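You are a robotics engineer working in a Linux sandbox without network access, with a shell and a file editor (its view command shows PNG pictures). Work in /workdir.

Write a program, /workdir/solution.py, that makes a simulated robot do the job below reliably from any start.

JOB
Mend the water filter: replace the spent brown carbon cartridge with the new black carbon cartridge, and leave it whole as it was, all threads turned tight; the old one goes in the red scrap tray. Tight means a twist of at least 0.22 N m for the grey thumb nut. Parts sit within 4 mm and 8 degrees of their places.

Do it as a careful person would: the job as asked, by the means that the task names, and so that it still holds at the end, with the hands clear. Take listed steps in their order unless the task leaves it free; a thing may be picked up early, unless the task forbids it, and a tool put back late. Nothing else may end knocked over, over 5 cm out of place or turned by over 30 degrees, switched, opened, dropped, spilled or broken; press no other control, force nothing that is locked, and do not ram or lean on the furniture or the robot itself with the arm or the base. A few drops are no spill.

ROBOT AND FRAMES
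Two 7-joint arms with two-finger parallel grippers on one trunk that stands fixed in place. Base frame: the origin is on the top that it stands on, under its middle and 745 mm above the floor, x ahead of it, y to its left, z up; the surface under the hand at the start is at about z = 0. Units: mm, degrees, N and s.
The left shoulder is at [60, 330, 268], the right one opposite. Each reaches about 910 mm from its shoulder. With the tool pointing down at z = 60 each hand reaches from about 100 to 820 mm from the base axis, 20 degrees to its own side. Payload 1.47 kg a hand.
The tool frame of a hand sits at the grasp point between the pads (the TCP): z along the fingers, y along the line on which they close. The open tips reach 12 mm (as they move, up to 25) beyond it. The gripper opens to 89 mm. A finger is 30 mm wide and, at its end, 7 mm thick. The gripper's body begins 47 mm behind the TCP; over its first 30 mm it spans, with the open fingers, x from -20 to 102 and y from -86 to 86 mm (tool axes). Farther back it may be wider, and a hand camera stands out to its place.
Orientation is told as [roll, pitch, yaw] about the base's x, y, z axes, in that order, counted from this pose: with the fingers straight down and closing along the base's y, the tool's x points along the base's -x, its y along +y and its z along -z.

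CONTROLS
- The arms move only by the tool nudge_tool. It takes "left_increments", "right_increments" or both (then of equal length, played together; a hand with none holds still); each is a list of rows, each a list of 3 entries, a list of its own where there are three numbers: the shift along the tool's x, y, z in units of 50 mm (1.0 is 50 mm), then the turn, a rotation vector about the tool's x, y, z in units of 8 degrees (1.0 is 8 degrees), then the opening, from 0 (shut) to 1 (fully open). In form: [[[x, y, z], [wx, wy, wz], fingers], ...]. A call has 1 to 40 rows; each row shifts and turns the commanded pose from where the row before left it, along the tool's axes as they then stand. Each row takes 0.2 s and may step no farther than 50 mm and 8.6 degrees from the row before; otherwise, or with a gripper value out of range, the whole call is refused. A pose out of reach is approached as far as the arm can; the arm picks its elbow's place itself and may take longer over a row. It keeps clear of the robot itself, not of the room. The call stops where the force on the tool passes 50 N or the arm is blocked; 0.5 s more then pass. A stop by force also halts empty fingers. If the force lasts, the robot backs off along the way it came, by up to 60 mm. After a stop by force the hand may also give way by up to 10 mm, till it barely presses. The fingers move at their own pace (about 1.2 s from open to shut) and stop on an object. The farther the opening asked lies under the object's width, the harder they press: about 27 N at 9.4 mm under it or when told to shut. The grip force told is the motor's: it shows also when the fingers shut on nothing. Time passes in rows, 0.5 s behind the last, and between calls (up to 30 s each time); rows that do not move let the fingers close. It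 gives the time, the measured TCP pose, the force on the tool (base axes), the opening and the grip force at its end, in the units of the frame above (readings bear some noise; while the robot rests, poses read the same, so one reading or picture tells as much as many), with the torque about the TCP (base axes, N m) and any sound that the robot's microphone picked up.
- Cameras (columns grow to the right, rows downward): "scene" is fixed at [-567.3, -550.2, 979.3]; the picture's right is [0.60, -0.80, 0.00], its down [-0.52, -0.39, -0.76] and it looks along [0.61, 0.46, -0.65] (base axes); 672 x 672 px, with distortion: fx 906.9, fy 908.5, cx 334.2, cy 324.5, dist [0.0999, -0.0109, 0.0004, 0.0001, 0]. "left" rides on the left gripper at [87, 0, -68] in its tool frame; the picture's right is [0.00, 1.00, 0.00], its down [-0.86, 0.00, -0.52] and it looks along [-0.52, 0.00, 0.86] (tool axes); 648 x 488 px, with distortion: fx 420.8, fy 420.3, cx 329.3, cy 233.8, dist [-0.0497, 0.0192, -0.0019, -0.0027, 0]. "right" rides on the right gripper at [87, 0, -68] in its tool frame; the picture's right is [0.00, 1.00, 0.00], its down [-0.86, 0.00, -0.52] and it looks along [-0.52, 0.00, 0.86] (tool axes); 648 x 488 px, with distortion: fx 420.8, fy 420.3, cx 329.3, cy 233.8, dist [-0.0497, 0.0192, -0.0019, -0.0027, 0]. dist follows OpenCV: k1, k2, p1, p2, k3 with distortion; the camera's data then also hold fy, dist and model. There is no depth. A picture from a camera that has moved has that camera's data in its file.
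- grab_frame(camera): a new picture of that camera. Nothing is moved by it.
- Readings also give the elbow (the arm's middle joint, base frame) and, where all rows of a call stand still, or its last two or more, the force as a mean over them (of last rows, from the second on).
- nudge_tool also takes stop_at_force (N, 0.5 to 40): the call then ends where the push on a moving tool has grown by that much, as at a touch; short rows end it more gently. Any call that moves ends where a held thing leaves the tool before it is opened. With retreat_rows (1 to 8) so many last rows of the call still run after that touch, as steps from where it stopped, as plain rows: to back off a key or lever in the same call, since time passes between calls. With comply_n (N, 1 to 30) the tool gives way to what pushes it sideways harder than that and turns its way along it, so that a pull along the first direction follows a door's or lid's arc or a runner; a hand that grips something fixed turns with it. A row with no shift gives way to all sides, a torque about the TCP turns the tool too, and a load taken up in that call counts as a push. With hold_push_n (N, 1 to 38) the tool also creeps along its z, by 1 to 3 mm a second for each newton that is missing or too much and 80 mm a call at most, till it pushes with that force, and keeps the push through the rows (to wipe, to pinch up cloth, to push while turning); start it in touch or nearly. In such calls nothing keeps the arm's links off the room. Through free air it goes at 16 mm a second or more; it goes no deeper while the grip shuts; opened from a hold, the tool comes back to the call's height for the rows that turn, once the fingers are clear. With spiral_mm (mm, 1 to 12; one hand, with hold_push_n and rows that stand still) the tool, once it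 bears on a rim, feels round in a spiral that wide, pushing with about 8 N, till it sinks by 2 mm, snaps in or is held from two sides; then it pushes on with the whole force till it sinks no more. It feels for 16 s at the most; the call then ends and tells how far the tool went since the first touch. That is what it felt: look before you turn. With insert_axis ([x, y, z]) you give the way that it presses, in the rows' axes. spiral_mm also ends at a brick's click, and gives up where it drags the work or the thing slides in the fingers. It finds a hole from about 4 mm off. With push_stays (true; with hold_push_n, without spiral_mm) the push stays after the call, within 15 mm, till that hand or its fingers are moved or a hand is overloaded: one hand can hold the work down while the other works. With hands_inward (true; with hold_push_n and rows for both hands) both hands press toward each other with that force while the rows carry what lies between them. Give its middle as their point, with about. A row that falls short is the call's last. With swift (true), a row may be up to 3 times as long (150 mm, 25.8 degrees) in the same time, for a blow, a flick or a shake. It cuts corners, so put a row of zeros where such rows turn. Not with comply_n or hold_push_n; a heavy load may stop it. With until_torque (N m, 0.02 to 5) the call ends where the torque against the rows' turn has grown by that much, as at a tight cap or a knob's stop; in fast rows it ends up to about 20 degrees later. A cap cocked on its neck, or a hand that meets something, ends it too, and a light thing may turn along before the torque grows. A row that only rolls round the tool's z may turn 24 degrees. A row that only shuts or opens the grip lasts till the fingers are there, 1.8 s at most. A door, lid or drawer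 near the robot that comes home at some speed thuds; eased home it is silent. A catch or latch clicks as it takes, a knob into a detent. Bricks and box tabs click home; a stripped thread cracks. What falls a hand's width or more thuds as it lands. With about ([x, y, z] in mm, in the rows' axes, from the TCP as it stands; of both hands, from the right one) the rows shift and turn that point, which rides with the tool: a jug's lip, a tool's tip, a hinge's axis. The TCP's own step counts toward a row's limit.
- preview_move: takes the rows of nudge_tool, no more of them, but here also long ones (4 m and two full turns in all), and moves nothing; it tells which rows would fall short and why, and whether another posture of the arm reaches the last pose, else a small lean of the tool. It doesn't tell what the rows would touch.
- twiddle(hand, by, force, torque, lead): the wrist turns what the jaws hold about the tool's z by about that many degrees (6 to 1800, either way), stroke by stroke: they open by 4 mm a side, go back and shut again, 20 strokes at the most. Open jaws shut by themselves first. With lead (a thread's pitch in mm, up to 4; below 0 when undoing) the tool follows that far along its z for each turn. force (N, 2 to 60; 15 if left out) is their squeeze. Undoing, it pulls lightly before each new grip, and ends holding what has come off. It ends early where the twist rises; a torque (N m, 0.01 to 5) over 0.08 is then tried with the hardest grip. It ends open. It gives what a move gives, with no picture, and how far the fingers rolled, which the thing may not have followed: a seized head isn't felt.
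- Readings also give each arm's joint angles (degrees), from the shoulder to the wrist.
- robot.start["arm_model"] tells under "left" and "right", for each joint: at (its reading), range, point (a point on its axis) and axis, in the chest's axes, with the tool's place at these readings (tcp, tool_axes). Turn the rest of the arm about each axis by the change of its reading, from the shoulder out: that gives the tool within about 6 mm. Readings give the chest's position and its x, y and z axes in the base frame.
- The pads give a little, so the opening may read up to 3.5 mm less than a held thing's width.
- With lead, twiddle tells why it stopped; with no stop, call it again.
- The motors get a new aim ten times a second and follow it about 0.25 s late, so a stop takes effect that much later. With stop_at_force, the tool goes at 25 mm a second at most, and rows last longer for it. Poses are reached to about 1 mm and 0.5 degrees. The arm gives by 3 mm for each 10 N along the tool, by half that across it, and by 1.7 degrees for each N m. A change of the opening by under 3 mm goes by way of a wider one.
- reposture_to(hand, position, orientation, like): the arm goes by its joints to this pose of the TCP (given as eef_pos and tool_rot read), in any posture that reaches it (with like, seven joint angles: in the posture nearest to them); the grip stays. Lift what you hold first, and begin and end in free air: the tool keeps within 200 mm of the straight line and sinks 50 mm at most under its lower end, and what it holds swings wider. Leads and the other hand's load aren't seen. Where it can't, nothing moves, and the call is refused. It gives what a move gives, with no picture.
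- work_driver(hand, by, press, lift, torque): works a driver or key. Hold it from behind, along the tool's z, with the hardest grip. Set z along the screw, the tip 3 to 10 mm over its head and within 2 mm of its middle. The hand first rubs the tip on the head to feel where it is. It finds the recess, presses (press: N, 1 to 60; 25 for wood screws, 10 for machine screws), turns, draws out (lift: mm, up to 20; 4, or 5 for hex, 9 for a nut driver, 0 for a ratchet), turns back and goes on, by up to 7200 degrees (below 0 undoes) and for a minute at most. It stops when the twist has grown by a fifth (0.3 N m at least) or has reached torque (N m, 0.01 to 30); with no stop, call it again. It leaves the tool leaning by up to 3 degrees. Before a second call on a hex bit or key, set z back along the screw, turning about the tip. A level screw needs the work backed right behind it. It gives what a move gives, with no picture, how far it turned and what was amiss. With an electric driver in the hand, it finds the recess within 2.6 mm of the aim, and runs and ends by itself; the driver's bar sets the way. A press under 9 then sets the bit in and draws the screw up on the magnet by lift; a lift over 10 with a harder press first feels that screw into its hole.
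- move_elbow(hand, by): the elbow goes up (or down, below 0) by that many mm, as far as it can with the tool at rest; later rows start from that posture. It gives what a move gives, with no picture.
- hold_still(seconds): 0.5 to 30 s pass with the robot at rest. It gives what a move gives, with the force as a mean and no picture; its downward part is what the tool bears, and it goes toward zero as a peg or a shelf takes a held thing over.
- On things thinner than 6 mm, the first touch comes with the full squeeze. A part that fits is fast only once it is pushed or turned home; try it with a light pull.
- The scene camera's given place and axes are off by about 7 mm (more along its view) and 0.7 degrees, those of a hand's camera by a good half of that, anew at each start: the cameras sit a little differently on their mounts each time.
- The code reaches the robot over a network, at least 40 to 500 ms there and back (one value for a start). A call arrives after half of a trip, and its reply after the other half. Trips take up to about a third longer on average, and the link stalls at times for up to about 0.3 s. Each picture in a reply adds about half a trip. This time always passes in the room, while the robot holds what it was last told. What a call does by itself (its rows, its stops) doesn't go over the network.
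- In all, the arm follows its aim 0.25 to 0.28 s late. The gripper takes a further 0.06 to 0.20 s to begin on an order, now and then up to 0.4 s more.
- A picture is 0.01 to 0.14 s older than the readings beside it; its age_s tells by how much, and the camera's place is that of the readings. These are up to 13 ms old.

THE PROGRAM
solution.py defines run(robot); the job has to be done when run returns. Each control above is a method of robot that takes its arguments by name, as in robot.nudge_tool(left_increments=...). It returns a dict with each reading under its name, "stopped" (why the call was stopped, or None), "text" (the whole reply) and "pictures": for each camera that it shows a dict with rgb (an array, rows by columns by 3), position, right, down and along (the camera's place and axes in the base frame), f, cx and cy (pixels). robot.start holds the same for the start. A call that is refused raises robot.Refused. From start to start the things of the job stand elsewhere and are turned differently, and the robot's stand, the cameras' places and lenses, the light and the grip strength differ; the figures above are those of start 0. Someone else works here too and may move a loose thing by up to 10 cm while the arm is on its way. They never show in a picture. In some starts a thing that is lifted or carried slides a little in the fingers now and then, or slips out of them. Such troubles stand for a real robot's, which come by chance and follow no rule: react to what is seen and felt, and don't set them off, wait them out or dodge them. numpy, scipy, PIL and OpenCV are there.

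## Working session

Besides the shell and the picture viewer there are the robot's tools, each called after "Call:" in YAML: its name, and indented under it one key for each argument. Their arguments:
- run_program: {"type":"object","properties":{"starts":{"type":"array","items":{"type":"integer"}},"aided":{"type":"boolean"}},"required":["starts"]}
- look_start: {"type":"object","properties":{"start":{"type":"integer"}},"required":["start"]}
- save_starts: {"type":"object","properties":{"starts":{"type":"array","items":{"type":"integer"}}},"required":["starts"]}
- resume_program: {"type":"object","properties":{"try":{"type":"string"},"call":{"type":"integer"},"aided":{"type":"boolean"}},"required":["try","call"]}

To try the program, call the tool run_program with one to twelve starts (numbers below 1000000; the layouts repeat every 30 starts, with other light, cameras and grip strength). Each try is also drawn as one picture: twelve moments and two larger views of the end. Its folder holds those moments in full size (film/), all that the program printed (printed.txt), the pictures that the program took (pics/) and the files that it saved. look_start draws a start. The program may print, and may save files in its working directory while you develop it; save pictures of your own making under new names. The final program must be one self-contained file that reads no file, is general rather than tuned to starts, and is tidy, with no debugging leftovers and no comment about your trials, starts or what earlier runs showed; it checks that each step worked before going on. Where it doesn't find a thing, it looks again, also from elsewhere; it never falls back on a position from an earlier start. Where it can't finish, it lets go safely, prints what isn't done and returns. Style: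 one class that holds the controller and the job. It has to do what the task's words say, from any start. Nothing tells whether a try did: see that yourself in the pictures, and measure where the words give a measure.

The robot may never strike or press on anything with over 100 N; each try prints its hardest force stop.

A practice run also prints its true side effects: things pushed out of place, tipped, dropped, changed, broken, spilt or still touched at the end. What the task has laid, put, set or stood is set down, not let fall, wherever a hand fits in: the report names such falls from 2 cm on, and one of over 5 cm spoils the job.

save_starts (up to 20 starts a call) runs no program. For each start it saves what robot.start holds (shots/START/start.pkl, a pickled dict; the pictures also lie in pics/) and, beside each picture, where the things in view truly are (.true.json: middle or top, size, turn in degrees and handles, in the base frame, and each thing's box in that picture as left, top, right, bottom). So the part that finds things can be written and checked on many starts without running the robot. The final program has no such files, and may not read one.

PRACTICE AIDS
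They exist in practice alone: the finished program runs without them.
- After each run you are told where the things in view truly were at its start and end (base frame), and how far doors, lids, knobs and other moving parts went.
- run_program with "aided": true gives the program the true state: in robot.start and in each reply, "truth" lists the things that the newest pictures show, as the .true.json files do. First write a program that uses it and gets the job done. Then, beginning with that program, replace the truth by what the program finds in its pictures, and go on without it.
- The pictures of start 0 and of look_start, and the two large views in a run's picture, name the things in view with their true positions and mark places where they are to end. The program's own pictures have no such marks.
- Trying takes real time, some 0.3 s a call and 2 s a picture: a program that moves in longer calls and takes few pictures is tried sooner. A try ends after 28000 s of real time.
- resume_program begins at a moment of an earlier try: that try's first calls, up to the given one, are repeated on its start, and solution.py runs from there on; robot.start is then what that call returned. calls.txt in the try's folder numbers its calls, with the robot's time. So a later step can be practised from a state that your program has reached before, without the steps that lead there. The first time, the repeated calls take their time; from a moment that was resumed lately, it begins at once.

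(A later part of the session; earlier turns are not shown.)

```bash
cd /workdir && wc -l main.py dev.py && cat main.py | sed -n 1,420p
```

```text
 1049 main.py
   99 dev.py
 1148 total
"""Mend the water filter: take it apart, change the carbon cartridge and build it up again.

The right arm does the work and sees with its own camera; the left arm waits aside.
Lengths are in mm and angles in degrees. A pose of the hand is the array
[x, y, z, heading, lean]: the heading is the direction in which its camera stands out,
and the lean tips the hand over toward that side.
"""
from types import SimpleNamespace

import cv2
import numpy as np
from scipy.optimize import least_squares
from scipy.spatial.transform import Rotation

UP = np.array([0.0, 0.0, 1.0])
RISE = np.array([0.0, 0.0, 1.0, 0.0, 0.0])
LEVEL_HAND = np.diag([-1.0, 1.0, -1.0])
SHOULDERS = {"right": np.array([60.0, -330.0]), "left": np.array([60.0, 330.0])}
SHOULDER = SHOULDERS["right"]
LEFT_REST = np.array([265.0, 560.0, 430.0, -30.0, 0.0])
SURVEY = [np.array(pose, float) for pose in
          ([367, -339, 420, 100, -31], [270, -225, 420, 140, -31], [279, 93, 420, 170, -31])]
FULL_OPENING = 89.0

CELL = 4.0
CORNER = np.array([-200.0, -680.0])
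GRID = CORNER + CELL * np.stack(np.meshgrid(np.arange(210), np.arange(350), indexing="ij"), -1)
UNSEEN_HEIGHT = 270.0
NO_WAY = 2000.0
MARGINS = (8, 14, 22, 32)

ROD_TOP = 181.0
PITCH = 1.25
THREAD_TURN = 2160.0
TIGHT = 0.30
TRAY_FLOOR = 4.0
LEAN = 35.0
BASE = ("white", [(65.3, 1.0), (65.3, 8.0), (63.9, 25.6)])


def part(label, colour, rings, height, width, seat, grasp, lean=0.0):
    """A round part. rings: (radius, height) of its coloured outline; width: where it is gripped;
    seat: the height of its underside on the filter; grasp: the TCP's height over its underside."""
    return SimpleNamespace(label=label, colour=colour, rings=rings, radius=max(r for r, _ in rings),
                           height=height, width=width, seat=seat, grasp=grasp, lean=lean)


def drum(height):
    return [(27.2, 0.0), (28.0, 0.8), (28.0, height - 0.8), (27.2, height)]


PARTS = {
    "blue": part("blue cartridge", "blue", drum(30), 30, 56, 32, 36.0, LEAN),
    "old": part("brown cartridge", "brown", drum(30), 30, 56, 62, 36.0, LEAN),
    "new": part("black cartridge", "black", drum(30), 30, 56, 62, 36.0, LEAN),
    "spacer": part("orange spacer", "orange", drum(12), 12, 56, 92, 29.0, LEAN),
    "pleated": part("white cartridge", "white", drum(30), 30, 56, 104, 36.0, LEAN),
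    "housing": part("housing", "blue", [(37.4, 105), (37.4, 106.8), (36, 108.6)], 124, 30, 32, 136.0),
    "nut": part("thumb nut", "grey", [(18.5, 0), (18.5, 13), (17.5, 14)], 14, 38, 156, 27.5),
    "cap": part("end cap", "yellow", [(11, 0), (11, 12.7), (8, 16)], 16, 22, 172, 28.0),
}
COVERS = ["cap", "nut", "housing", "pleated", "spacer"]


def toward(heading):
    angle = np.radians(heading)
    return np.stack([np.cos(angle), np.sin(angle), np.zeros_like(angle)], -1)


def bearing(vector):
    return np.degrees(np.arctan2(vector[1], vector[0]))


def wrapped(angle):
    return (angle + 180.0) % 360.0 - 180.0


def ramp(value, low, high):
    return np.clip((value - low) / (high - low), 0.0, 1.0)


def turned(rotation_vector):
    return Rotation.from_rotvec(rotation_vector, degrees=True).as_matrix()


def hand_axes(pose):
    return turned([0, 0, pose[3]]) @ turned([0, pose[4], 0]) @ np.diag([1.0, -1.0, -1.0])


def disc(radius):
    size = 2 * int(round(radius / CELL)) + 1
    return cv2.getStructuringElement(cv2.MORPH_ELLIPSE, (size, size))


def within(centre, radius):
    return np.linalg.norm(GRID - centre[:2], axis=-1) <= radius


def lookup(chart, points):
    cells = np.clip(np.rint((points[..., :2] - CORNER) / CELL).astype(int), 0, np.array(chart.shape) - 1)
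    return chart[cells[..., 0], cells[..., 1]]


def sample(image, pixels):
    chart = pixels.reshape(-1, pixels.shape[-2], 2).astype(np.float32)
    values = cv2.remap(image, chart, None, cv2.INTER_LINEAR, borderMode=cv2.BORDER_REPLICATE)
    return values.reshape(pixels.shape[:-1] + image.shape[2:])


class FilterRepair:
    """The controller and the job. A step that fails for good raises RuntimeError;
    a part that leaves the fingers raises LookupError, and is then found and taken again."""

    def __init__(self, robot):
        self.robot = robot
        self.reading = robot.start
        self.pose = self.measured_pose()
        self.opening = FULL_OPENING
        self.mount = np.zeros(6)
        self.ground = np.zeros(GRID.shape[:2], np.float32)
        self.axis = None
        self.spout = None
        self.tray = None
        self.stack = ["blue", "old"] + COVERS[::-1]
        self.lying = {}
        self.held = None

    # ---------------------------------------------------------------- moving

    def measured(self, hand="right"):
        turn = Rotation.from_euler("xyz", self.reading[hand + "_tool_rot"], degrees=True)
        return np.array(self.reading[hand + "_eef_pos"], float), turn.as_matrix() @ LEVEL_HAND

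    def measured_pose(self):
        point, axes = self.measured()
        outward = bearing(point[:2] - SHOULDER)
        heading = outward + wrapped(bearing(axes[:, 1]) + 90.0 - outward)
        return np.r_[point, heading, np.degrees(np.arcsin(-axes[2, 0]))]

    def force(self):
        return np.array(self.reading["right_ft_force"], float)

    def width(self):
        return self.reading["right_gripper_width"]

    def row(self, axes, shift, next_axes):
        turn = Rotation.from_matrix(axes.T @ next_axes).as_rotvec(degrees=True)
        return [(axes.T @ shift / 50.0).tolist(), (turn / 8.0).tolist(), self.opening / FULL_OPENING]

    def still(self, count=1):
        return [[[0, 0, 0], [0, 0, 0], self.opening / FULL_OPENING]] * count

    def rows(self, poses, pace, turn):
        rows, last = [], self.pose
        for pose in poses:
            change = pose - last
            count = int(max(np.linalg.norm(change[:3]) / pace, np.linalg.norm(change[3:]) / turn)) + 1
            axes = [hand_axes(last + change * k / count) for k in range(count + 1)]
            rows += [self.row(axes[k], change[:3] / count, axes[k + 1]) for k in range(count)]
            last = pose
        return rows

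    def play(self, rows, **options):
        for first in range(0, len(rows), 40):
            self.reading = self.robot.nudge_tool(right_increments=rows[first:first + 40], **options)
            if self.reading["stopped"]:
                break

    def move(self, *poses, pace=30.0, turn=8.0, **options):
        """Go through the poses; tells whether the hand got to the last one."""
        changed = np.any(np.abs(np.array(poses) - self.pose) > 1e-6, axis=0)
        self.play(self.rows(poses, pace, turn), **options)
        actual = self.measured_pose()
        astray = np.abs(actual - poses[-1]) > (5, 5, 5, 4, 4)
        arrived = not (self.reading["stopped"] or astray.any())
        self.pose = np.array(poses[-1]) if arrived else np.where(changed | astray, actual, poses[-1])
        self.check_hold()
        return arrived

    def check_hold(self):
        if self.held and self.width() < PARTS[self.held.name].width - 6:
            name, self.held = self.held.name, None
            self.lying[name] = np.r_[self.pose[:2], 0.0]
            raise LookupError(f"the {PARTS[name].label} slipped out of the fingers")

    def trim(self):
        """Take out what the measured pose lacks of the wanted one."""
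        for _ in range(2):
            point, axes = self.measured()
            shift, wanted = self.pose[:3] - point, hand_axes(self.pose)
            angle = np.degrees(Rotation.from_matrix(axes.T @ wanted).magnitude())
            if np.abs(shift).max() < 0.65 and angle < 0.8:
                return
            if angle > 8 or np.linalg.norm(shift) > 20:
                raise RuntimeError("the arm does not follow")
            self.play([self.row(axes, 0.7 * shift, wanted if angle >= 0.8 else axes)])
            self.check_hold()

    def fingers(self, opening):
        self.opening = min(opening, FULL_OPENING)
        self.play(self.still())

    def reachable(self, poses):
        every = len(poses) // 14 + 1
        rows = self.rows(poses[:-2:every] + poses[-2:], 150.0, 45.0)
        return "every row is in reach" in self.robot.preview_move(right_increments=rows[:40])["text"]

    def reposture(self, hand, pose):
        side = 1.0 if hand == "right" else -1.0
        outward = bearing(pose[:2] - SHOULDERS[hand])
        angles = Rotation.from_matrix(hand_axes(pose) @ LEVEL_HAND).as_euler("xyz", degrees=True)
        like = [side * outward, -20, 0, 110, 0, 90, side * (outward - pose[3])]
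        self.reading = self.robot.reposture_to(hand=hand, position=pose[:3].tolist(),
                                               orientation=angles.tolist(), like=[float(a) for a in like])
        if np.linalg.norm(self.measured(hand)[0] - pose[:3]) > 8:
            raise RuntimeError(f"the {hand} arm did not get to its place")
        if hand == "right":
            self.pose = pose.copy()

    def make_room(self):
        """Draw both hands in, swing the left arm aside and raise the right one over the table."""
        rows = {}
        for hand, shoulder in SHOULDERS.items():
            point, axes = self.measured(hand)
            out = point[:2] - shoulder
            goal = np.r_[shoulder + out * min(1.0, 340.0 / np.linalg.norm(out)), 430.0]
            rows[hand + "_increments"] = [self.row(axes, (goal - point) / 8, axes)] * 8
        self.reading = self.robot.nudge_tool(**rows)
        self.reposture("left", LEFT_REST)
        self.reposture("right", SURVEY[0])

    # ---------------------------------------------------------------- keeping clear

    def relief(self, without=None):
        """The height of whatever stands on each cell of the table."""
        chart = self.ground.copy()
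        chart[(np.abs(GRID[..., 0] + 16) < 96) & (np.abs(GRID[..., 1]) < 30)] = 108
        posts = [(np.zeros(2), 50, 108), (np.zeros(2), 22, NO_WAY), (SHOULDER, 64, 16), (SHOULDER, 50, 330),
                 (SHOULDERS["left"], 90, NO_WAY), (LEFT_REST, 110, NO_WAY)]
        if self.axis is not None:
            posts.append((self.axis, 67, 36))
            if without not in self.stack:
                posts.append((self.axis, 6, ROD_TOP))
                posts += [(self.axis, PARTS[n].radius + 2, PARTS[n].seat + PARTS[n].height) for n in self.stack]
            if self.spout is None:
                posts.append((self.axis, 105, 114))
            else:
                posts += [(self.axis + r * toward(self.spout), 6, 114) for r in range(60, 104, 6)]
        posts += [(place, PARTS[n].radius + 2, place[2] + PARTS[n].height)
                  for n, place in self.lying.items() if n != without]
        for centre, radius, height in posts:
            chart = np.maximum(chart, np.float32(height) * within(centre, radius))
        return chart

    @staticmethod
    def hand_shape(opening):
        """Points on the fingers, the gripper's body, its camera and the wrist, in the tool frame."""
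        half, tip = opening / 2, np.interp(opening, (22, 38, 56, 66, 75, 89), (25, 24, 21.6, 19.4, 17, 12))
        knuckle = min(half + 42, 86)
        finger = [(half, tip), (half + 8, tip), (half + 12, tip - 20), (half + 22, tip - 38), (knuckle, tip - 42)]
        points = [(x, side * y, z) for x in (-15, 0, 15) for side in (-1, 1) for y, z in finger]
        points += [(x, y, z) for x in (-20, 0, 20) for y in np.linspace(-knuckle, knuckle, 9) for z in (-47, -77)]
        points += [(x, y, z) for x, z in ((40, -80), (60, -76), (80, -58), (103, -58), (112, -80), (105, -105))
                   for y in (-20, 0, 20)]
        ring = toward(np.arange(0.0, 360.0, 24.0))
        rear = [radius * ring + z * UP for radius, z in
                ((42, -82), (50, -110), (50, -140), (50, -175), (50, -210), (50, -250), (50, -290))]
        return np.vstack([points] + rear)

    def body(self, pose, shape, laden=False):
        """The shape at a pose, with the wrist's side link and, if laden, the underside of the held part."""
        axes = hand_axes(pose)
        wrist = pose[:3] - 247 * axes[:, 2]
        ring = toward(np.arange(0.0, 360.0, 30.0))
        points = [pose[:3] + shape @ axes.T, wrist + 76 * toward(bearing(SHOULDER - wrist[:2])) + 50 * (ring - UP)]
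        if laden and self.held:
            radius = PARTS[self.held.name].radius
            foot = np.vstack([radius * ring, radius / 2 * ring[::2], np.zeros(3)])
            points.append(pose[:3] + axes @ self.held.foot + foot @ (axes @ self.held.axes).T)
        return np.vstack(points)

    @staticmethod
    def strain(pose):
        """How awkward a pose is for the arm; above 1 it is not tried."""
        wrist = pose[:3] - 247 * hand_axes(pose)[:, 2] - np.r_[SHOULDER, 268.0]
        twist = abs(wrapped(pose[3] - bearing(wrist)))
        out = np.linalg.norm(wrist[:2])
        reach = np.hypot(out - 76, wrist[2])
        return max(twist / 135.0, 1 - (out - 130) / 100, 1 - (reach - 114) / 70, 1 - (614 - reach) / 120)

    @staticmethod
    def grasp_pose(name, place, heading):
        spec = PARTS[name]
        return np.r_[place + spec.grasp * UP + (3.0 if spec.lean else 0.0) * toward(heading), heading, spec.lean]

    def charts(self, without=None):
        relief = self.relief(without)
        relief[relief <= 12] = 0
        return [cv2.dilate(relief, disc(margin)) for margin in MARGINS]

    def headings(self, name, place, charts):
        """(merit, heading) of the ways in which the hand can come down on a part at a place, best first."""
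        shape = self.hand_shape(PARTS[name].width + 18)
        ways = []
        for heading in bearing(place[:2] - SHOULDER) + np.arange(-150.0, 151.0, 10.0):
            pose = self.grasp_pose(name, place, heading)
            strain = self.strain(pose)
            if strain <= 1:
                points = self.body(pose, shape)
                room = 0
                for margin, chart in zip(MARGINS, charts):
                    below = lookup(chart, points)
                    if np.any((below > 0) & (points[:, 2] < below + margin / 2)):
                        break
                    room = margin
                if room:
                    ways.append((room - 16 * strain ** 2, heading))
        return sorted(ways, reverse=True)

    def route(self, goal, chart, timing):
        """A way to the goal that keeps off the shoulder and is only as high as it has to be."""
        def outward(pose):
            out = pose[:2] - SHOULDER
            return np.r_[SHOULDER + out * max(1.0, 190.0 / np.linalg.norm(out)), pose[2:]]

        def leg(first, last):
            change = last - first
            count = int(max(np.linalg.norm(change[:2]) / 14, np.linalg.norm(change[3:]) / 3.5)) + 1
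            return [first + change * np.r_[[s] * 3, [s ** timing] * 2] for s in np.arange(1, count + 1) / count]

        if np.linalg.norm(goal[:2] - self.pose[:2]) < 40 and abs(goal[4] - self.pose[4]) < 5:
            way = leg(self.pose, goal)
        else:
            across = [outward(pose) for pose in leg(outward(self.pose), outward(goal))]
            way = leg(self.pose, outward(self.pose)) + across + leg(outward(goal), goal)
        way = np.array([self.pose] + way)
        shape = np.vstack([self.hand_shape(self.opening), self.hand_shape(self.width())])
        need = []
        for pose in way:
            points = self.body(pose, shape, laden=True)
            need.append(pose[2] + np.max(lookup(chart, points) + 12 - points[:, 2]))
        need[0], need[-1] = max(need[0], self.pose[2]), max(need[-1], goal[2])
        need = np.minimum(np.maximum.accumulate(need), np.maximum.accumulate(need[::-1])[::-1])
        apart = np.abs(np.subtract.outer(np.arange(len(way)), np.arange(len(way))))
        way[:, 2] = np.max(need - 14 * np.maximum(apart - 2, 0), axis=1)
        if way[:, 2].max() > 480:
            return None
        climb = [way[0]] * 2 if way[0, 2] > self.pose[2] + 2 else []
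        return climb + list(way[2:-1:2]) + [way[-1]] * (2 if way[-1, 2] > goal[2] + 2 else 1) + [goal]

    def travel(self, goal, then=None):
        """Go to the goal if the arm can get there, and from there to the pose then."""
        relief = self.relief()
        for margin, timing in ((20, 1.0), (20, 0.5), (20, 2.0), (8, 1.0)):
            way = self.route(goal, cv2.dilate(relief, disc(margin)), timing)
            if way and self.reachable(way + ([] if then is None else [then])):
                return self.move(*way, pace=42.0, turn=8.4)
        return False

    def hover(self, name, place, height, without=None):
        """Bring the hand to a height over its grasp of a part at a place."""
        ways = self.headings(name, place, self.charts(without))
        tried = []
        for _, heading in ways:
            if len(tried) < 6 and all(abs(heading - other) > 15 for other in tried):
                tried.append(heading)
                grasp = self.grasp_pose(name, place, heading)
                if self.travel(grasp + height * RISE, then=grasp):
                    return True
        return False

    def parking_places(self, name):
        """Free places for a part, out of the way of the work that is still to come, best first."""
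        spec = PARTS[name]
        sites = [("old", self.axis + PARTS["old"].seat * UP, "blue"), ("old", self.tray, None)]
        if "new" in self.lying:
            sites.append(("new", self.lying["new"], "new"))
        kept = [np.zeros((1, 3))]
        for other, place, without in sites:
            for _, heading in self.headings(other, place, self.charts(without))[:1]:
                kept.append(self.body(self.grasp_pose(other, place, heading), self.hand_shape(74)))
        kept = np.vstack(kept)
        kept = kept[kept[:, 2] < spec.height + 20, :2]
        charts = self.charts()
        bare = cv2.distanceTransform((self.relief() == 0).astype(np.uint8), cv2.DIST_L2, 5) * CELL - spec.radius
        spots = GRID[::4, ::4][(bare[::4, ::4] > 10) & (GRID[::4, ::4, 0] > 70)]
        gaps = np.linalg.norm(spots[:, None] - kept, axis=2).min(axis=1) - spec.radius
        merits = (np.minimum(lookup(bare, spots), 36) + np.minimum(gaps, 36)
                  - 0.08 * np.linalg.norm(spots - self.axis[:2], axis=1))
        ranked = []
        for index in np.argsort(-merits)[:200:2]:
            place = np.r_[spots[index], 0.0]
            ranked += [(merits[index] + merit, place) for merit, _ in self.headings(name, place, charts)[:1]]
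        places = []
        for _, place in sorted(ranked, key=lambda entry: -entry[0]):
            if all(np.linalg.norm(place - other) > 60 for other in places):
                places.append(place)
        return places[:5]

    # ---------------------------------------------------------------- seeing

    def photo(self):
        self.play(self.still())
        self.check_hold()
        return self.developed(self.robot.grab_frame(camera="right")["pictures"]["right"])

    @staticmethod
    def developed(picture):
        rgb = picture["rgb"].astype(np.float32) / 255
        axes = np.array([picture["right"], picture["down"], picture["along"]], float).T
        return SimpleNamespace(
            soft=cv2.GaussianBlur(np.sqrt(rgb), (0, 0), 0.7),
            hsv=cv2.split(cv2.cvtColor(cv2.GaussianBlur(rgb, (0, 0), 0.9), cv2.COLOR_RGB2HSV)),
            place=np.array(picture["position"], float), axes=Rotation.from_matrix(axes).as_matrix(),
            focal=np.array([picture["f"], picture["fy"]]), centre=np.array([picture["cx"], picture["cy"]]),
            lens=np.array(picture["dist"], float), size=np.array(rgb.shape[1::-1]), colours={})

    def project(self, view, points, mount=None):
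        """Pixels of points; mount is the shift and turn by which the camera sits off its given place."""
        mount = self.mount if mount is None else mount
```

```bash
cd /workdir && sed -n 420,820p main.py
```

```text
        mount = self.mount if mount is None else mount
        local = ((points - view.place) @ view.axes - mount[:3]) @ turned(mount[3:])
        x, y = (np.clip(local[..., k] / np.maximum(local[..., 2], 1.0), -1.5, 1.5) for k in (0, 1))
        k1, k2, p1, p2, k3 = view.lens
        r2 = x * x + y * y
        gain = 1 + r2 * (k1 + r2 * (k2 + r2 * k3))
        bent = [x * gain + 2 * p1 * x * y + p2 * (r2 + 2 * x * x), y * gain + p1 * (r2 + 2 * y * y) + 2 * p2 * x * y]
        return np.stack(bent, -1) * view.focal + view.centre

    @staticmethod
    def in_picture(view, pixels):
        return np.all((pixels > 3) & (pixels < view.size - 4), axis=-1)

    @staticmethod
    def colour(view, name):
        """How well each pixel matches a colour, from 0 to 1."""
        if name not in view.colours:
            hue, sat, value = view.hsv
            warm = ramp(hue, 12, 18) * ramp(hue, 44, 38)
            plain = sat[(warm > 0.5) & (sat > 0.26) & (sat < 0.6) & (value > 0.15)]
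            wood = float(np.median(plain)) if plain.size else 0.38
            match = {
                "wood": lambda: warm * ramp(sat, 0.6 * wood, 0.76 * wood) * ramp(value, 0.1, 0.18),
                "red": lambda: ramp(np.abs(wrapped(hue - 3)), 14, 10) * ramp(sat, 0.35, 0.5) * ramp(value, 0.1, 0.18),
                "green": lambda: ramp(np.abs(hue - 110), 45, 35) * ramp(sat, 0.08, 0.16) * ramp(value, 0.08, 0.14),
                "yellow": lambda: ramp(hue, 35, 39) * ramp(hue, 68, 60) * ramp(sat, 0.3, 0.42),
                "blue": lambda: ramp(hue, 180, 195) * ramp(hue, 245, 232) * ramp(sat, 0.12, 0.25),
                "white": lambda: ramp(sat, 0.9 * wood, 0.5 * wood) * ramp(value, 0.25, 0.4),
                "grey": lambda: ramp(sat, 0.95 * wood, 0.6 * wood) * ramp(value, 0.08, 0.16),
                "black": lambda: np.maximum(ramp(value, 0.28, 0.16), ramp(sat, 0.28, 0.18) * ramp(value, 0.6, 0.48)),
                "orange": lambda: warm * ramp(sat, wood + 0.12, wood + 0.35) * ramp(value, 0.2, 0.45),
                "brown": lambda: warm * ramp(sat, wood + 0.05, wood + 0.3) * ramp(value, 0.7, 0.45),
                "any": lambda: np.zeros_like(hue),
            }[name]()
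            view.colours[name] = match.astype(np.float32)
        return view.colours[name]

    def cover(self, view, colour, points):
        """The share of a colour at each point, and 0 outside the picture."""
        pixels = self.project(view, points)
        return sample(self.colour(view, colour), pixels) * self.in_picture(view, pixels)

    def outline(self, view, rings, origin, axes, mount, count=64):
        """Points of a round body (in its own frame) along its outline, and the outline's outward normals."""
        circle = toward(np.arange(0.0, 360.0, 3.0))
        points = np.vstack([radius * circle + height * UP for radius, height in rings])
        pixels = self.project(view, origin + points @ axes.T, mount)
        hull = cv2.convexHull(pixels.astype(np.float32), returnPoints=False).ravel()
        hull = np.r_[hull, hull[0]]
        steps = np.diff(pixels[hull], axis=0)
        lengths = np.linalg.norm(steps, axis=1) + 1e-9
        arc = np.r_[0, np.cumsum(lengths)]
        at = (np.arange(count) + 0.5) * arc[-1] / count
        side = np.searchsorted(arc, at) - 1
        share = ((at - arc[side]) / lengths[side])[:, None]
        normals = steps[side][:, ::-1] * (1, -1) / lengths[side, None]
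        return points[hull[side]] * (1 - share) + points[hull[side + 1]] * share, normals

    def edges(self, view, colour, pixels, normals, span):
        """The best edge within span pixels along each normal, and whether there is one."""
        along = np.arange(-span - 2, span + 2.01, 0.5)
        lines = pixels[:, None] + along[:, None] * normals[:, None]
        shades, along = sample(view.soft, lines), along[4:-4]
        slope = np.linalg.norm(shades[:, 2:] - shades[:, :-2], axis=2)[:, 3:-3]
        merit = slope * np.exp(-0.5 * (along / span) ** 2)
        if colour != "any":
            match = sample(self.colour(view, colour), lines)
            merit *= np.clip(match[:, :-8] - match[:, 8:], 0, 1) + 0.15 * match[:, :-8]
        merit = merit[:, 1:-1] * (slope[:, 1:-1] >= np.maximum(slope[:, 2:], slope[:, :-2]))
        line, best = np.arange(len(pixels)), np.argmax(merit, axis=1)
        before, peak, after = (slope[line, best + k] for k in range(3))
        offset = along[best + 1] + 0.25 * (before - after) / np.minimum(before - 2 * peak + after, -1e-6)
        return pixels + offset[:, None] * normals, (merit[line, best] > 0.004) & self.in_picture(view, pixels)

    def fit(self, views, sections, model, spread, spans=(5.0, 2.5, 1.2, 0.8)):
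        """Fit outlines to edges. model(x) gives the body's origin, its axes and the camera's mount;
        spread is how far each x may be from 0. Returns x and the share of each outline that lies on an edge."""
        def misses(x):
            origin, axes, mount = model(x)
            return [np.sum((self.project(view, origin + points @ axes.T, mount) - found) * normals, axis=1)
                    for view, points, normals, found in matches]

        x = np.zeros(len(spread))
        for span in spans:
            origin, axes, mount = model(x)
            matches, shown, scale = [], [], 0.6
            for view in views:
                for colour, rings in sections:
                    points, normals = self.outline(view, rings, origin, axes, mount)
                    placed = origin + points @ axes.T
                    pixels = self.project(view, placed, mount)
                    reach = max(3, round(span * view.focal[0] / np.linalg.norm(placed.mean(axis=0) - view.place)))
                    found, good = self.edges(view, colour, pixels, normals, reach)
                    matches.append((view, points[good], normals[good], found[good]))
                    shown.append(max(self.in_picture(view, pixels).sum(), len(pixels) / 2))
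                    scale = max(scale, reach / 5)
            x = least_squares(lambda x: np.concatenate(misses(x) + [x / spread]), x,
                              loss="cauchy", f_scale=scale, max_nfev=12).x
        support = np.array([np.sum(np.abs(miss) < 1.5) for miss in misses(x)]) / shown
        return x, support.reshape(len(views), -1)

    def contrast(self, view, sections, places):
        """How much more a body at each place would have its colour inside its outline than around it."""
        away = (places - view.place) * (1, 1, 0)
        away /= np.linalg.norm(away, axis=1, keepdims=True) + 1e-9
        frames = np.stack([away, np.cross(UP, away), np.broadcast_to(UP, away.shape)], axis=1)
        far = toward(np.linspace(-90.0, 90.0, 7))
        total = 0
        for colour, rings in sections:
            radius, low, high = max(r for r, _ in rings), rings[0][1], rings[-1][1]
            inner = np.vstack([0.8 * radius * far + (high - 1) * UP, -0.85 * radius * far + (low + 2) * UP])
            outer = np.vstack([(radius + 4) * far + (high + 2) * UP, -(radius + 4) * far + (low - 2) * UP])
            inside, around = (self.cover(view, colour, places[:, None] + ring @ frames) for ring in (inner, outer))
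            total = total + inside.mean(axis=1) - around.mean(axis=1)
        return total / len(sections)

    def locate(self, view, sections, guess, radius, spans=(5.0, 2.5, 1.2, 0.8)):
        """Where a body stands upright within a radius of a guess; None if the picture doesn't show it."""
        steps = np.arange(-radius, radius + 1.0, 2.0 if radius < 60 else 4.0)
        places = guess + np.stack(np.meshgrid(steps, steps, [0.0]), -1).reshape(-1, 3)
        places = places[self.in_picture(view, self.project(view, places + sections[0][1][-1][1] * UP))]
        if not len(places):
            return None
        scores = np.concatenate([self.contrast(view, sections, places[k:k + 20000])
                                 for k in range(0, len(places), 20000)])
        best, best_merit = None, 0.0
        for _ in range(3):
            start, score = places[np.argmax(scores)], scores.max()
            if score < 0.2:
                break
            scores[np.linalg.norm(places - start, axis=1) < 10] = 0
            x, support = self.fit([view], sections, lambda x: (start + np.r_[x, 0], np.eye(3), self.mount),
                                  np.array([5.0, 5.0]), spans)
            if support.mean() > 0.4 and support.mean() + score > max(best_merit, 0.9):
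                best, best_merit = start + np.r_[x, 0], support.mean() + score
        return best

    @staticmethod
    def section(name, lift=0.0):
        return PARTS[name].colour, [(radius, height + lift) for radius, height in PARTS[name].rings]

    def filter_sections(self):
        """The outlines by which the filter is known, as far as it is built up."""
        names = [name for name in ("cap", "housing") if name in self.stack] or self.stack[-1:]
        return [self.section(name, PARTS[name].seat) for name in names] + [BASE]

    def bare_rod(self):
        top = PARTS[self.stack[-1]]
        return "any", [(4.0, top.seat + top.height), (4.0, ROD_TOP)]

    def find_filter(self, view, radius=130):
        axis = self.locate(view, self.filter_sections(), self.axis, radius)
        if axis is not None and "nut" not in self.stack:
            x, _ = self.fit([view], [BASE, self.bare_rod()], lambda x: (axis + np.r_[x, 0], np.eye(3), self.mount),
                            np.array([2.0, 2.0]), (2.0, 1.2, 0.8))
            axis = axis + np.r_[x, 0]
        return axis

    def find_part(self, view, name, guess, radius):
        place = self.locate(view, [self.section(name)], guess, radius)
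        if place is not None and name not in self.stack:
            floor = TRAY_FLOOR if 0 < lookup(self.ground, place) <= 12 else 0.0
            if floor != guess[2]:
                place = self.locate(view, [self.section(name)], np.r_[place[:2], floor], 12)
        return place

    def tray_in(self, view, colour):
        """The corners of the tray of that colour, if the picture shows all of it."""
        mask = self.cover(view, colour, np.dstack([GRID, np.full(GRID.shape[:2], 10.0)])) > 0.5
        mask = cv2.morphologyEx(mask.astype(np.uint8), cv2.MORPH_CLOSE, disc(8))
        for contour in cv2.findContours(mask, cv2.RETR_EXTERNAL, cv2.CHAIN_APPROX_SIMPLE)[0]:
            box = cv2.minAreaRect(contour)
            if all(abs(side * CELL - 128) < 14 for side in box[1]):
                return CORNER + CELL * cv2.boxPoints(box)[:, ::-1]
        return None

    def find_tray(self, view):
        corners = self.tray_in(view, "red")
        return None if corners is None else np.r_[corners.mean(axis=0), TRAY_FLOOR]

    def find_spout(self, views):
        """The direction of the spout: where its bend lies on edges in all views."""
        directions = np.arange(-180.0, 180.0, 3.0)
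        bend = np.array([(65, z) for z in range(60, 101, 8)] + [(r, 108) for r in range(70, 100, 4)], float)
        points = self.axis + toward(directions)[:, None] * bend[:, :1] + bend[:, 1:] * UP
        strength = []
        for view in views:
            slope = np.hypot(*(np.linalg.norm(cv2.Sobel(view.soft, -1, k, 1 - k), axis=2) for k in (0, 1)))
            pixels = self.project(view, points)
            slope = sample(cv2.GaussianBlur(np.minimum(slope, 0.4), (0, 0), 2), pixels)
            strength.append(np.where(self.in_picture(view, pixels), slope, 0.15))
        strength = np.median(strength, axis=0)
        return directions[np.argmax(strength.mean(axis=1) + np.percentile(strength, 20, axis=1))]

    def chart_ground(self, views):
        """Bare wood is free, trays are low, the leaflet ahead rises from its front edge, the rest is tall."""
        table = np.dstack([GRID, np.zeros(GRID.shape[:2])])
        free, trays = np.zeros((2,) + GRID.shape[:2], np.uint8)
        for view in views:
            free |= self.cover(view, "wood", table) > 0.5
            for colour in ("red", "green"):
                patch = (self.cover(view, colour, table + 10 * UP) > 0.5).astype(np.uint8)
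                for contour in cv2.findContours(patch, cv2.RETR_EXTERNAL, cv2.CHAIN_APPROX_SIMPLE)[0]:
                    if 3000 < cv2.contourArea(contour) * CELL ** 2 < 22000:
                        cv2.fillConvexPoly(trays, cv2.convexHull(contour), 1)
        free = cv2.morphologyEx(free | trays, cv2.MORPH_OPEN, disc(8))
        for place, radius in [(self.axis, 80)] + [(p, PARTS[n].radius + 14) for n, p in self.lying.items()]:
            free |= within(place, radius)
        free = cv2.morphologyEx(free, cv2.MORPH_CLOSE, disc(14))
        _, labels, sizes, _ = cv2.connectedComponentsWithStats(1 - free)
        blocked = (free == 0) & (sizes[labels, cv2.CC_STAT_AREA] * CELL ** 2 > 8000)
        behind = np.cumsum(np.cumsum(blocked & (GRID[..., 0] > 280), axis=0) > 0, axis=0) * CELL
        ground = np.where(blocked, UNSEEN_HEIGHT, 12.0 * trays)
        ground[blocked & (within(SHOULDER, 110) | within(np.array([-100.0, -100.0]), 260))] = 16
        self.ground = np.where(behind > 0, np.minimum(40 + 3 * behind, UNSEEN_HEIGHT), ground).astype(np.float32)

    def look_over(self, place, height, skip=0):
        """Bring the upright hand to where its camera looks down on a place; skip passes over the first choices."""
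        shape = self.hand_shape(FULL_OPENING)
        chart = cv2.dilate(self.relief(), disc(20))
        outward = bearing(place[:2] - SHOULDER)
        choices = []
        for heading in outward + np.arange(-90.0, 91.0, 30.0):
            for back in (0.0, 45.0, 90.0, 135.0):
                pose = np.r_[place[:2] + back * toward(heading)[:2], height + back / 2, heading, 0.0]
                points = self.body(pose, shape, laden=True)
                extra = max(0.0, np.max(lookup(chart, points) + 12 - points[:, 2]))
                if self.strain(pose) < 0.8 and extra < 150:
                    choices.append((back + extra + 0.2 * abs(heading - self.pose[3]), pose + extra * RISE))
                    break
        choices.sort(key=lambda choice: choice[0])
        return any(self.travel(pose) for _, pose in choices[skip:skip + 3])

    def search(self, finder, place, height, label):
        """Look for a thing: first where it should be, then from farther off, then over the whole table."""
        approaches = [lambda: self.look_over(place, height), lambda: self.look_over(place, height + 90, skip=2)]
        approaches += [lambda pose=pose: self.travel(pose) for pose in SURVEY]
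        for approach in approaches:
            if not self.held:
                self.opening = FULL_OPENING
            found = finder(self.photo()) if approach() else None
            if found is not None:
                return found
        raise RuntimeError(f"the {label} is not to be found")

    def sight_filter(self):
        self.axis = self.search(self.find_filter, self.axis, 250.0, "filter")

    def sight_part(self, name):
        guess = self.lying.pop(name)
        self.lying[name] = self.search(lambda view: self.find_part(view, name, guess, 300), guess,
                                       PARTS[name].height + 150.0, PARTS[name].label)

    def survey(self):
        views = [self.photo() for pose in SURVEY if self.move(pose, pace=45.0, turn=8.4)]
        middle = np.array([180.0, -60.0, 0.0])
        lid = [self.section("housing", PARTS["housing"].seat)]
        sightings = (self.locate(view, lid, middle, 300) for view in views[::-1])
        self.axis = next((axis for axis in sightings if axis is not None), None)
        if self.axis is None:
            self.axis = self.search(lambda view: self.locate(view, lid, middle, 300), middle, 330.0, "filter")
        self.chart_ground(views)
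        close_views = self.calibrate()
        self.spout = self.find_spout(views + close_views)
        self.chart_ground(views)
        trays = [tray for tray in map(self.find_tray, views) if tray is not None]
        self.tray = trays[-1] if trays else self.search(self.find_tray, middle, 330.0, "red tray")
        places = [self.find_part(view, "new", middle, 330) for view in views[:2]]
        places = [place for place in places if place is not None]
        self.lying["new"] = places[0] if places else middle
        if not places:
            self.sight_part("new")
        self.chart_ground(views)

    def calibrate(self):
        """Find the filter's axis and how the camera sits on the hand, from views all around the filter."""
        for _ in range(3):
            low, high = self.sweep(250.0)
            poses = [np.r_[self.axis[:2], z, low + share * (high - low), lean] for share, z, lean in
                     ((0.9, 320, -8), (0.95, 245, 0), (0.65, 245, 0), (0.5, 225, 22), (0.35, 245, 0), (0.05, 245, 0))]
            views = [self.photo() for pose in poses if self.travel(pose)]
            if len(views) >= 3:
                x, support = self.fit(views, self.filter_sections(),
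                                      lambda x: (self.axis + np.r_[x[6:], 0], np.eye(3), x[:6]),
                                      np.array([4, 4, 5, 0.5, 0.5, 0.5, 10, 10]), (14, 9, 5, 2.5, 1.2, 0.8, 0.8))
                if support[:, 1].min() > 0.45:
                    self.mount, self.axis = x[:6], self.axis + np.r_[x[6:], 0]
                    return views
            self.sight_filter()
        raise RuntimeError("the views of the filter do not agree")

    def sweep(self, height):
        """The widest range of headings through which the upright hand can turn over the filter."""
        chart = cv2.dilate(self.relief("blue"), disc(14))
        shape = self.hand_shape(60)
        headings = bearing(self.axis[:2] - SHOULDER) + np.arange(-135.0, 136.0, 5.0)
        runs = [[]]
        for heading in headings:
            points = self.body(np.r_[self.axis[:2], height, heading, 0], shape)
            if np.all(points[:, 2] > lookup(chart, points) + 5):
                runs[-1].append(heading)
            else:
                runs.append([])
        run = max(runs, key=len)
        if len(run) < 8:
            raise RuntimeError("there is no room to turn the hand over the filter")
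        return run[0], run[-1]

    def measure_hold(self, view):
        """See how the held part sits in the fingers now."""
        point, axes = self.measured()
        foot, grip_axes = self.held.foot, self.held.axes

        def shifted(x):
            pitch = turned([0, x[3], 0])
            return pitch @ foot + x[:3], pitch @ grip_axes

        def model(x):
            new_foot, new_axes = shifted(x)
            return point + axes @ new_foot, axes @ new_axes, self.mount

        x, support = self.fit([view], [self.section(self.held.name)], model, np.array([1.0, 0.5, 1.0, 1.0]))
        if support.mean() > 0.4:
            self.held.foot, self.held.axes = shifted(x)

    # ---------------------------------------------------------------- handling

    def carrying_pose(self, place):
        """The pose in which the held part stands upright with its underside at a place."""
        upright = self.held.axes[:, 2]
        pose = np.r_[place, self.pose[3], np.degrees(np.arctan2(-upright[0], -upright[2]))]
        pose[:3] -= hand_axes(pose) @ self.held.foot
        return pose

    def foot(self):
        point, axes = self.measured()
        return point + axes @ self.held.foot

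    def feel_down(self, depth, force=4.0):
        """Lower the hand until it touches something; tells whether it did."""
        return not self.move(self.pose - depth * RISE, pace=5.0, stop_at_force=force)

    def reach_for(self, name):
        """Put the open fingers around a part, wherever it is; returns its place."""
        spec = PARTS[name]
        on_filter = name in self.stack
        for _ in range(5):
            if on_filter:
                self.sight_filter()
            guess = self.axis + spec.seat * UP if on_filter else self.lying[name]
            self.opening = spec.width + 18 if spec.lean else 70.0
            if not self.hover(name, guess, 45.0 if spec.lean else 60.0, without=name):
                raise RuntimeError(f"the hand cannot get at the {spec.label}")
            place = self.find_part(self.photo(), name, guess, 20)
            if place is None:
                if not on_filter:
                    self.sight_part(name)
                continue
            if not on_filter:
                self.lying[name] = place
            if np.linalg.norm(place - guess) > 8:
                continue
            self.opening = spec.width + 18
            grasp = self.grasp_pose(name, place, self.pose[3])
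            self.move(grasp + (spec.height + 4 if spec.lean else 22) * RISE, pace=15.0)
            self.trim()
            if not self.feel_down(self.pose[2] - grasp[2]) or self.pose[2] < grasp[2] + 2:
                self.trim()
                return place
            self.move(grasp + 50 * RISE, pace=15.0)
        raise RuntimeError(f"the fingers do not get around the {spec.label}")

    def squeeze(self, name):
        self.fingers(PARTS[name].width - 13)
        return -4.5 < self.width() - PARTS[name].width < 2

    def take_hold(self, name, place):
        """Note that the part at a place is now in the shut fingers, which have drawn it to their middle."""
        point, axes = self.measured()
        heading = turned([0, 0, self.pose[3]])
        self.held = SimpleNamespace(name=name, foot=axes.T @ (place - point) * (1, 0, 1), axes=axes.T @ heading)
        self.lying.pop(name, None)
        if name in self.stack:
            self.stack.remove(name)

    def pick(self, name):
        spec = PARTS[name]
        on_filter = name in self.stack
        for _ in range(3):
            place = self.reach_for(name)
            if self.squeeze(name):
                break
            self.fingers(spec.width + 18)
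            self.move(self.pose + 45 * RISE, pace=15.0)
        else:
            raise RuntimeError(f"the {spec.label} cannot be gripped")
        if name == "nut" and on_filter:
            place = self.unscrew()
        self.take_hold(name, place)
        lift = ROD_TOP + 14 - place[2] if on_filter else 25.0
        if not self.move(self.pose + lift * RISE, pace=10.0):
```

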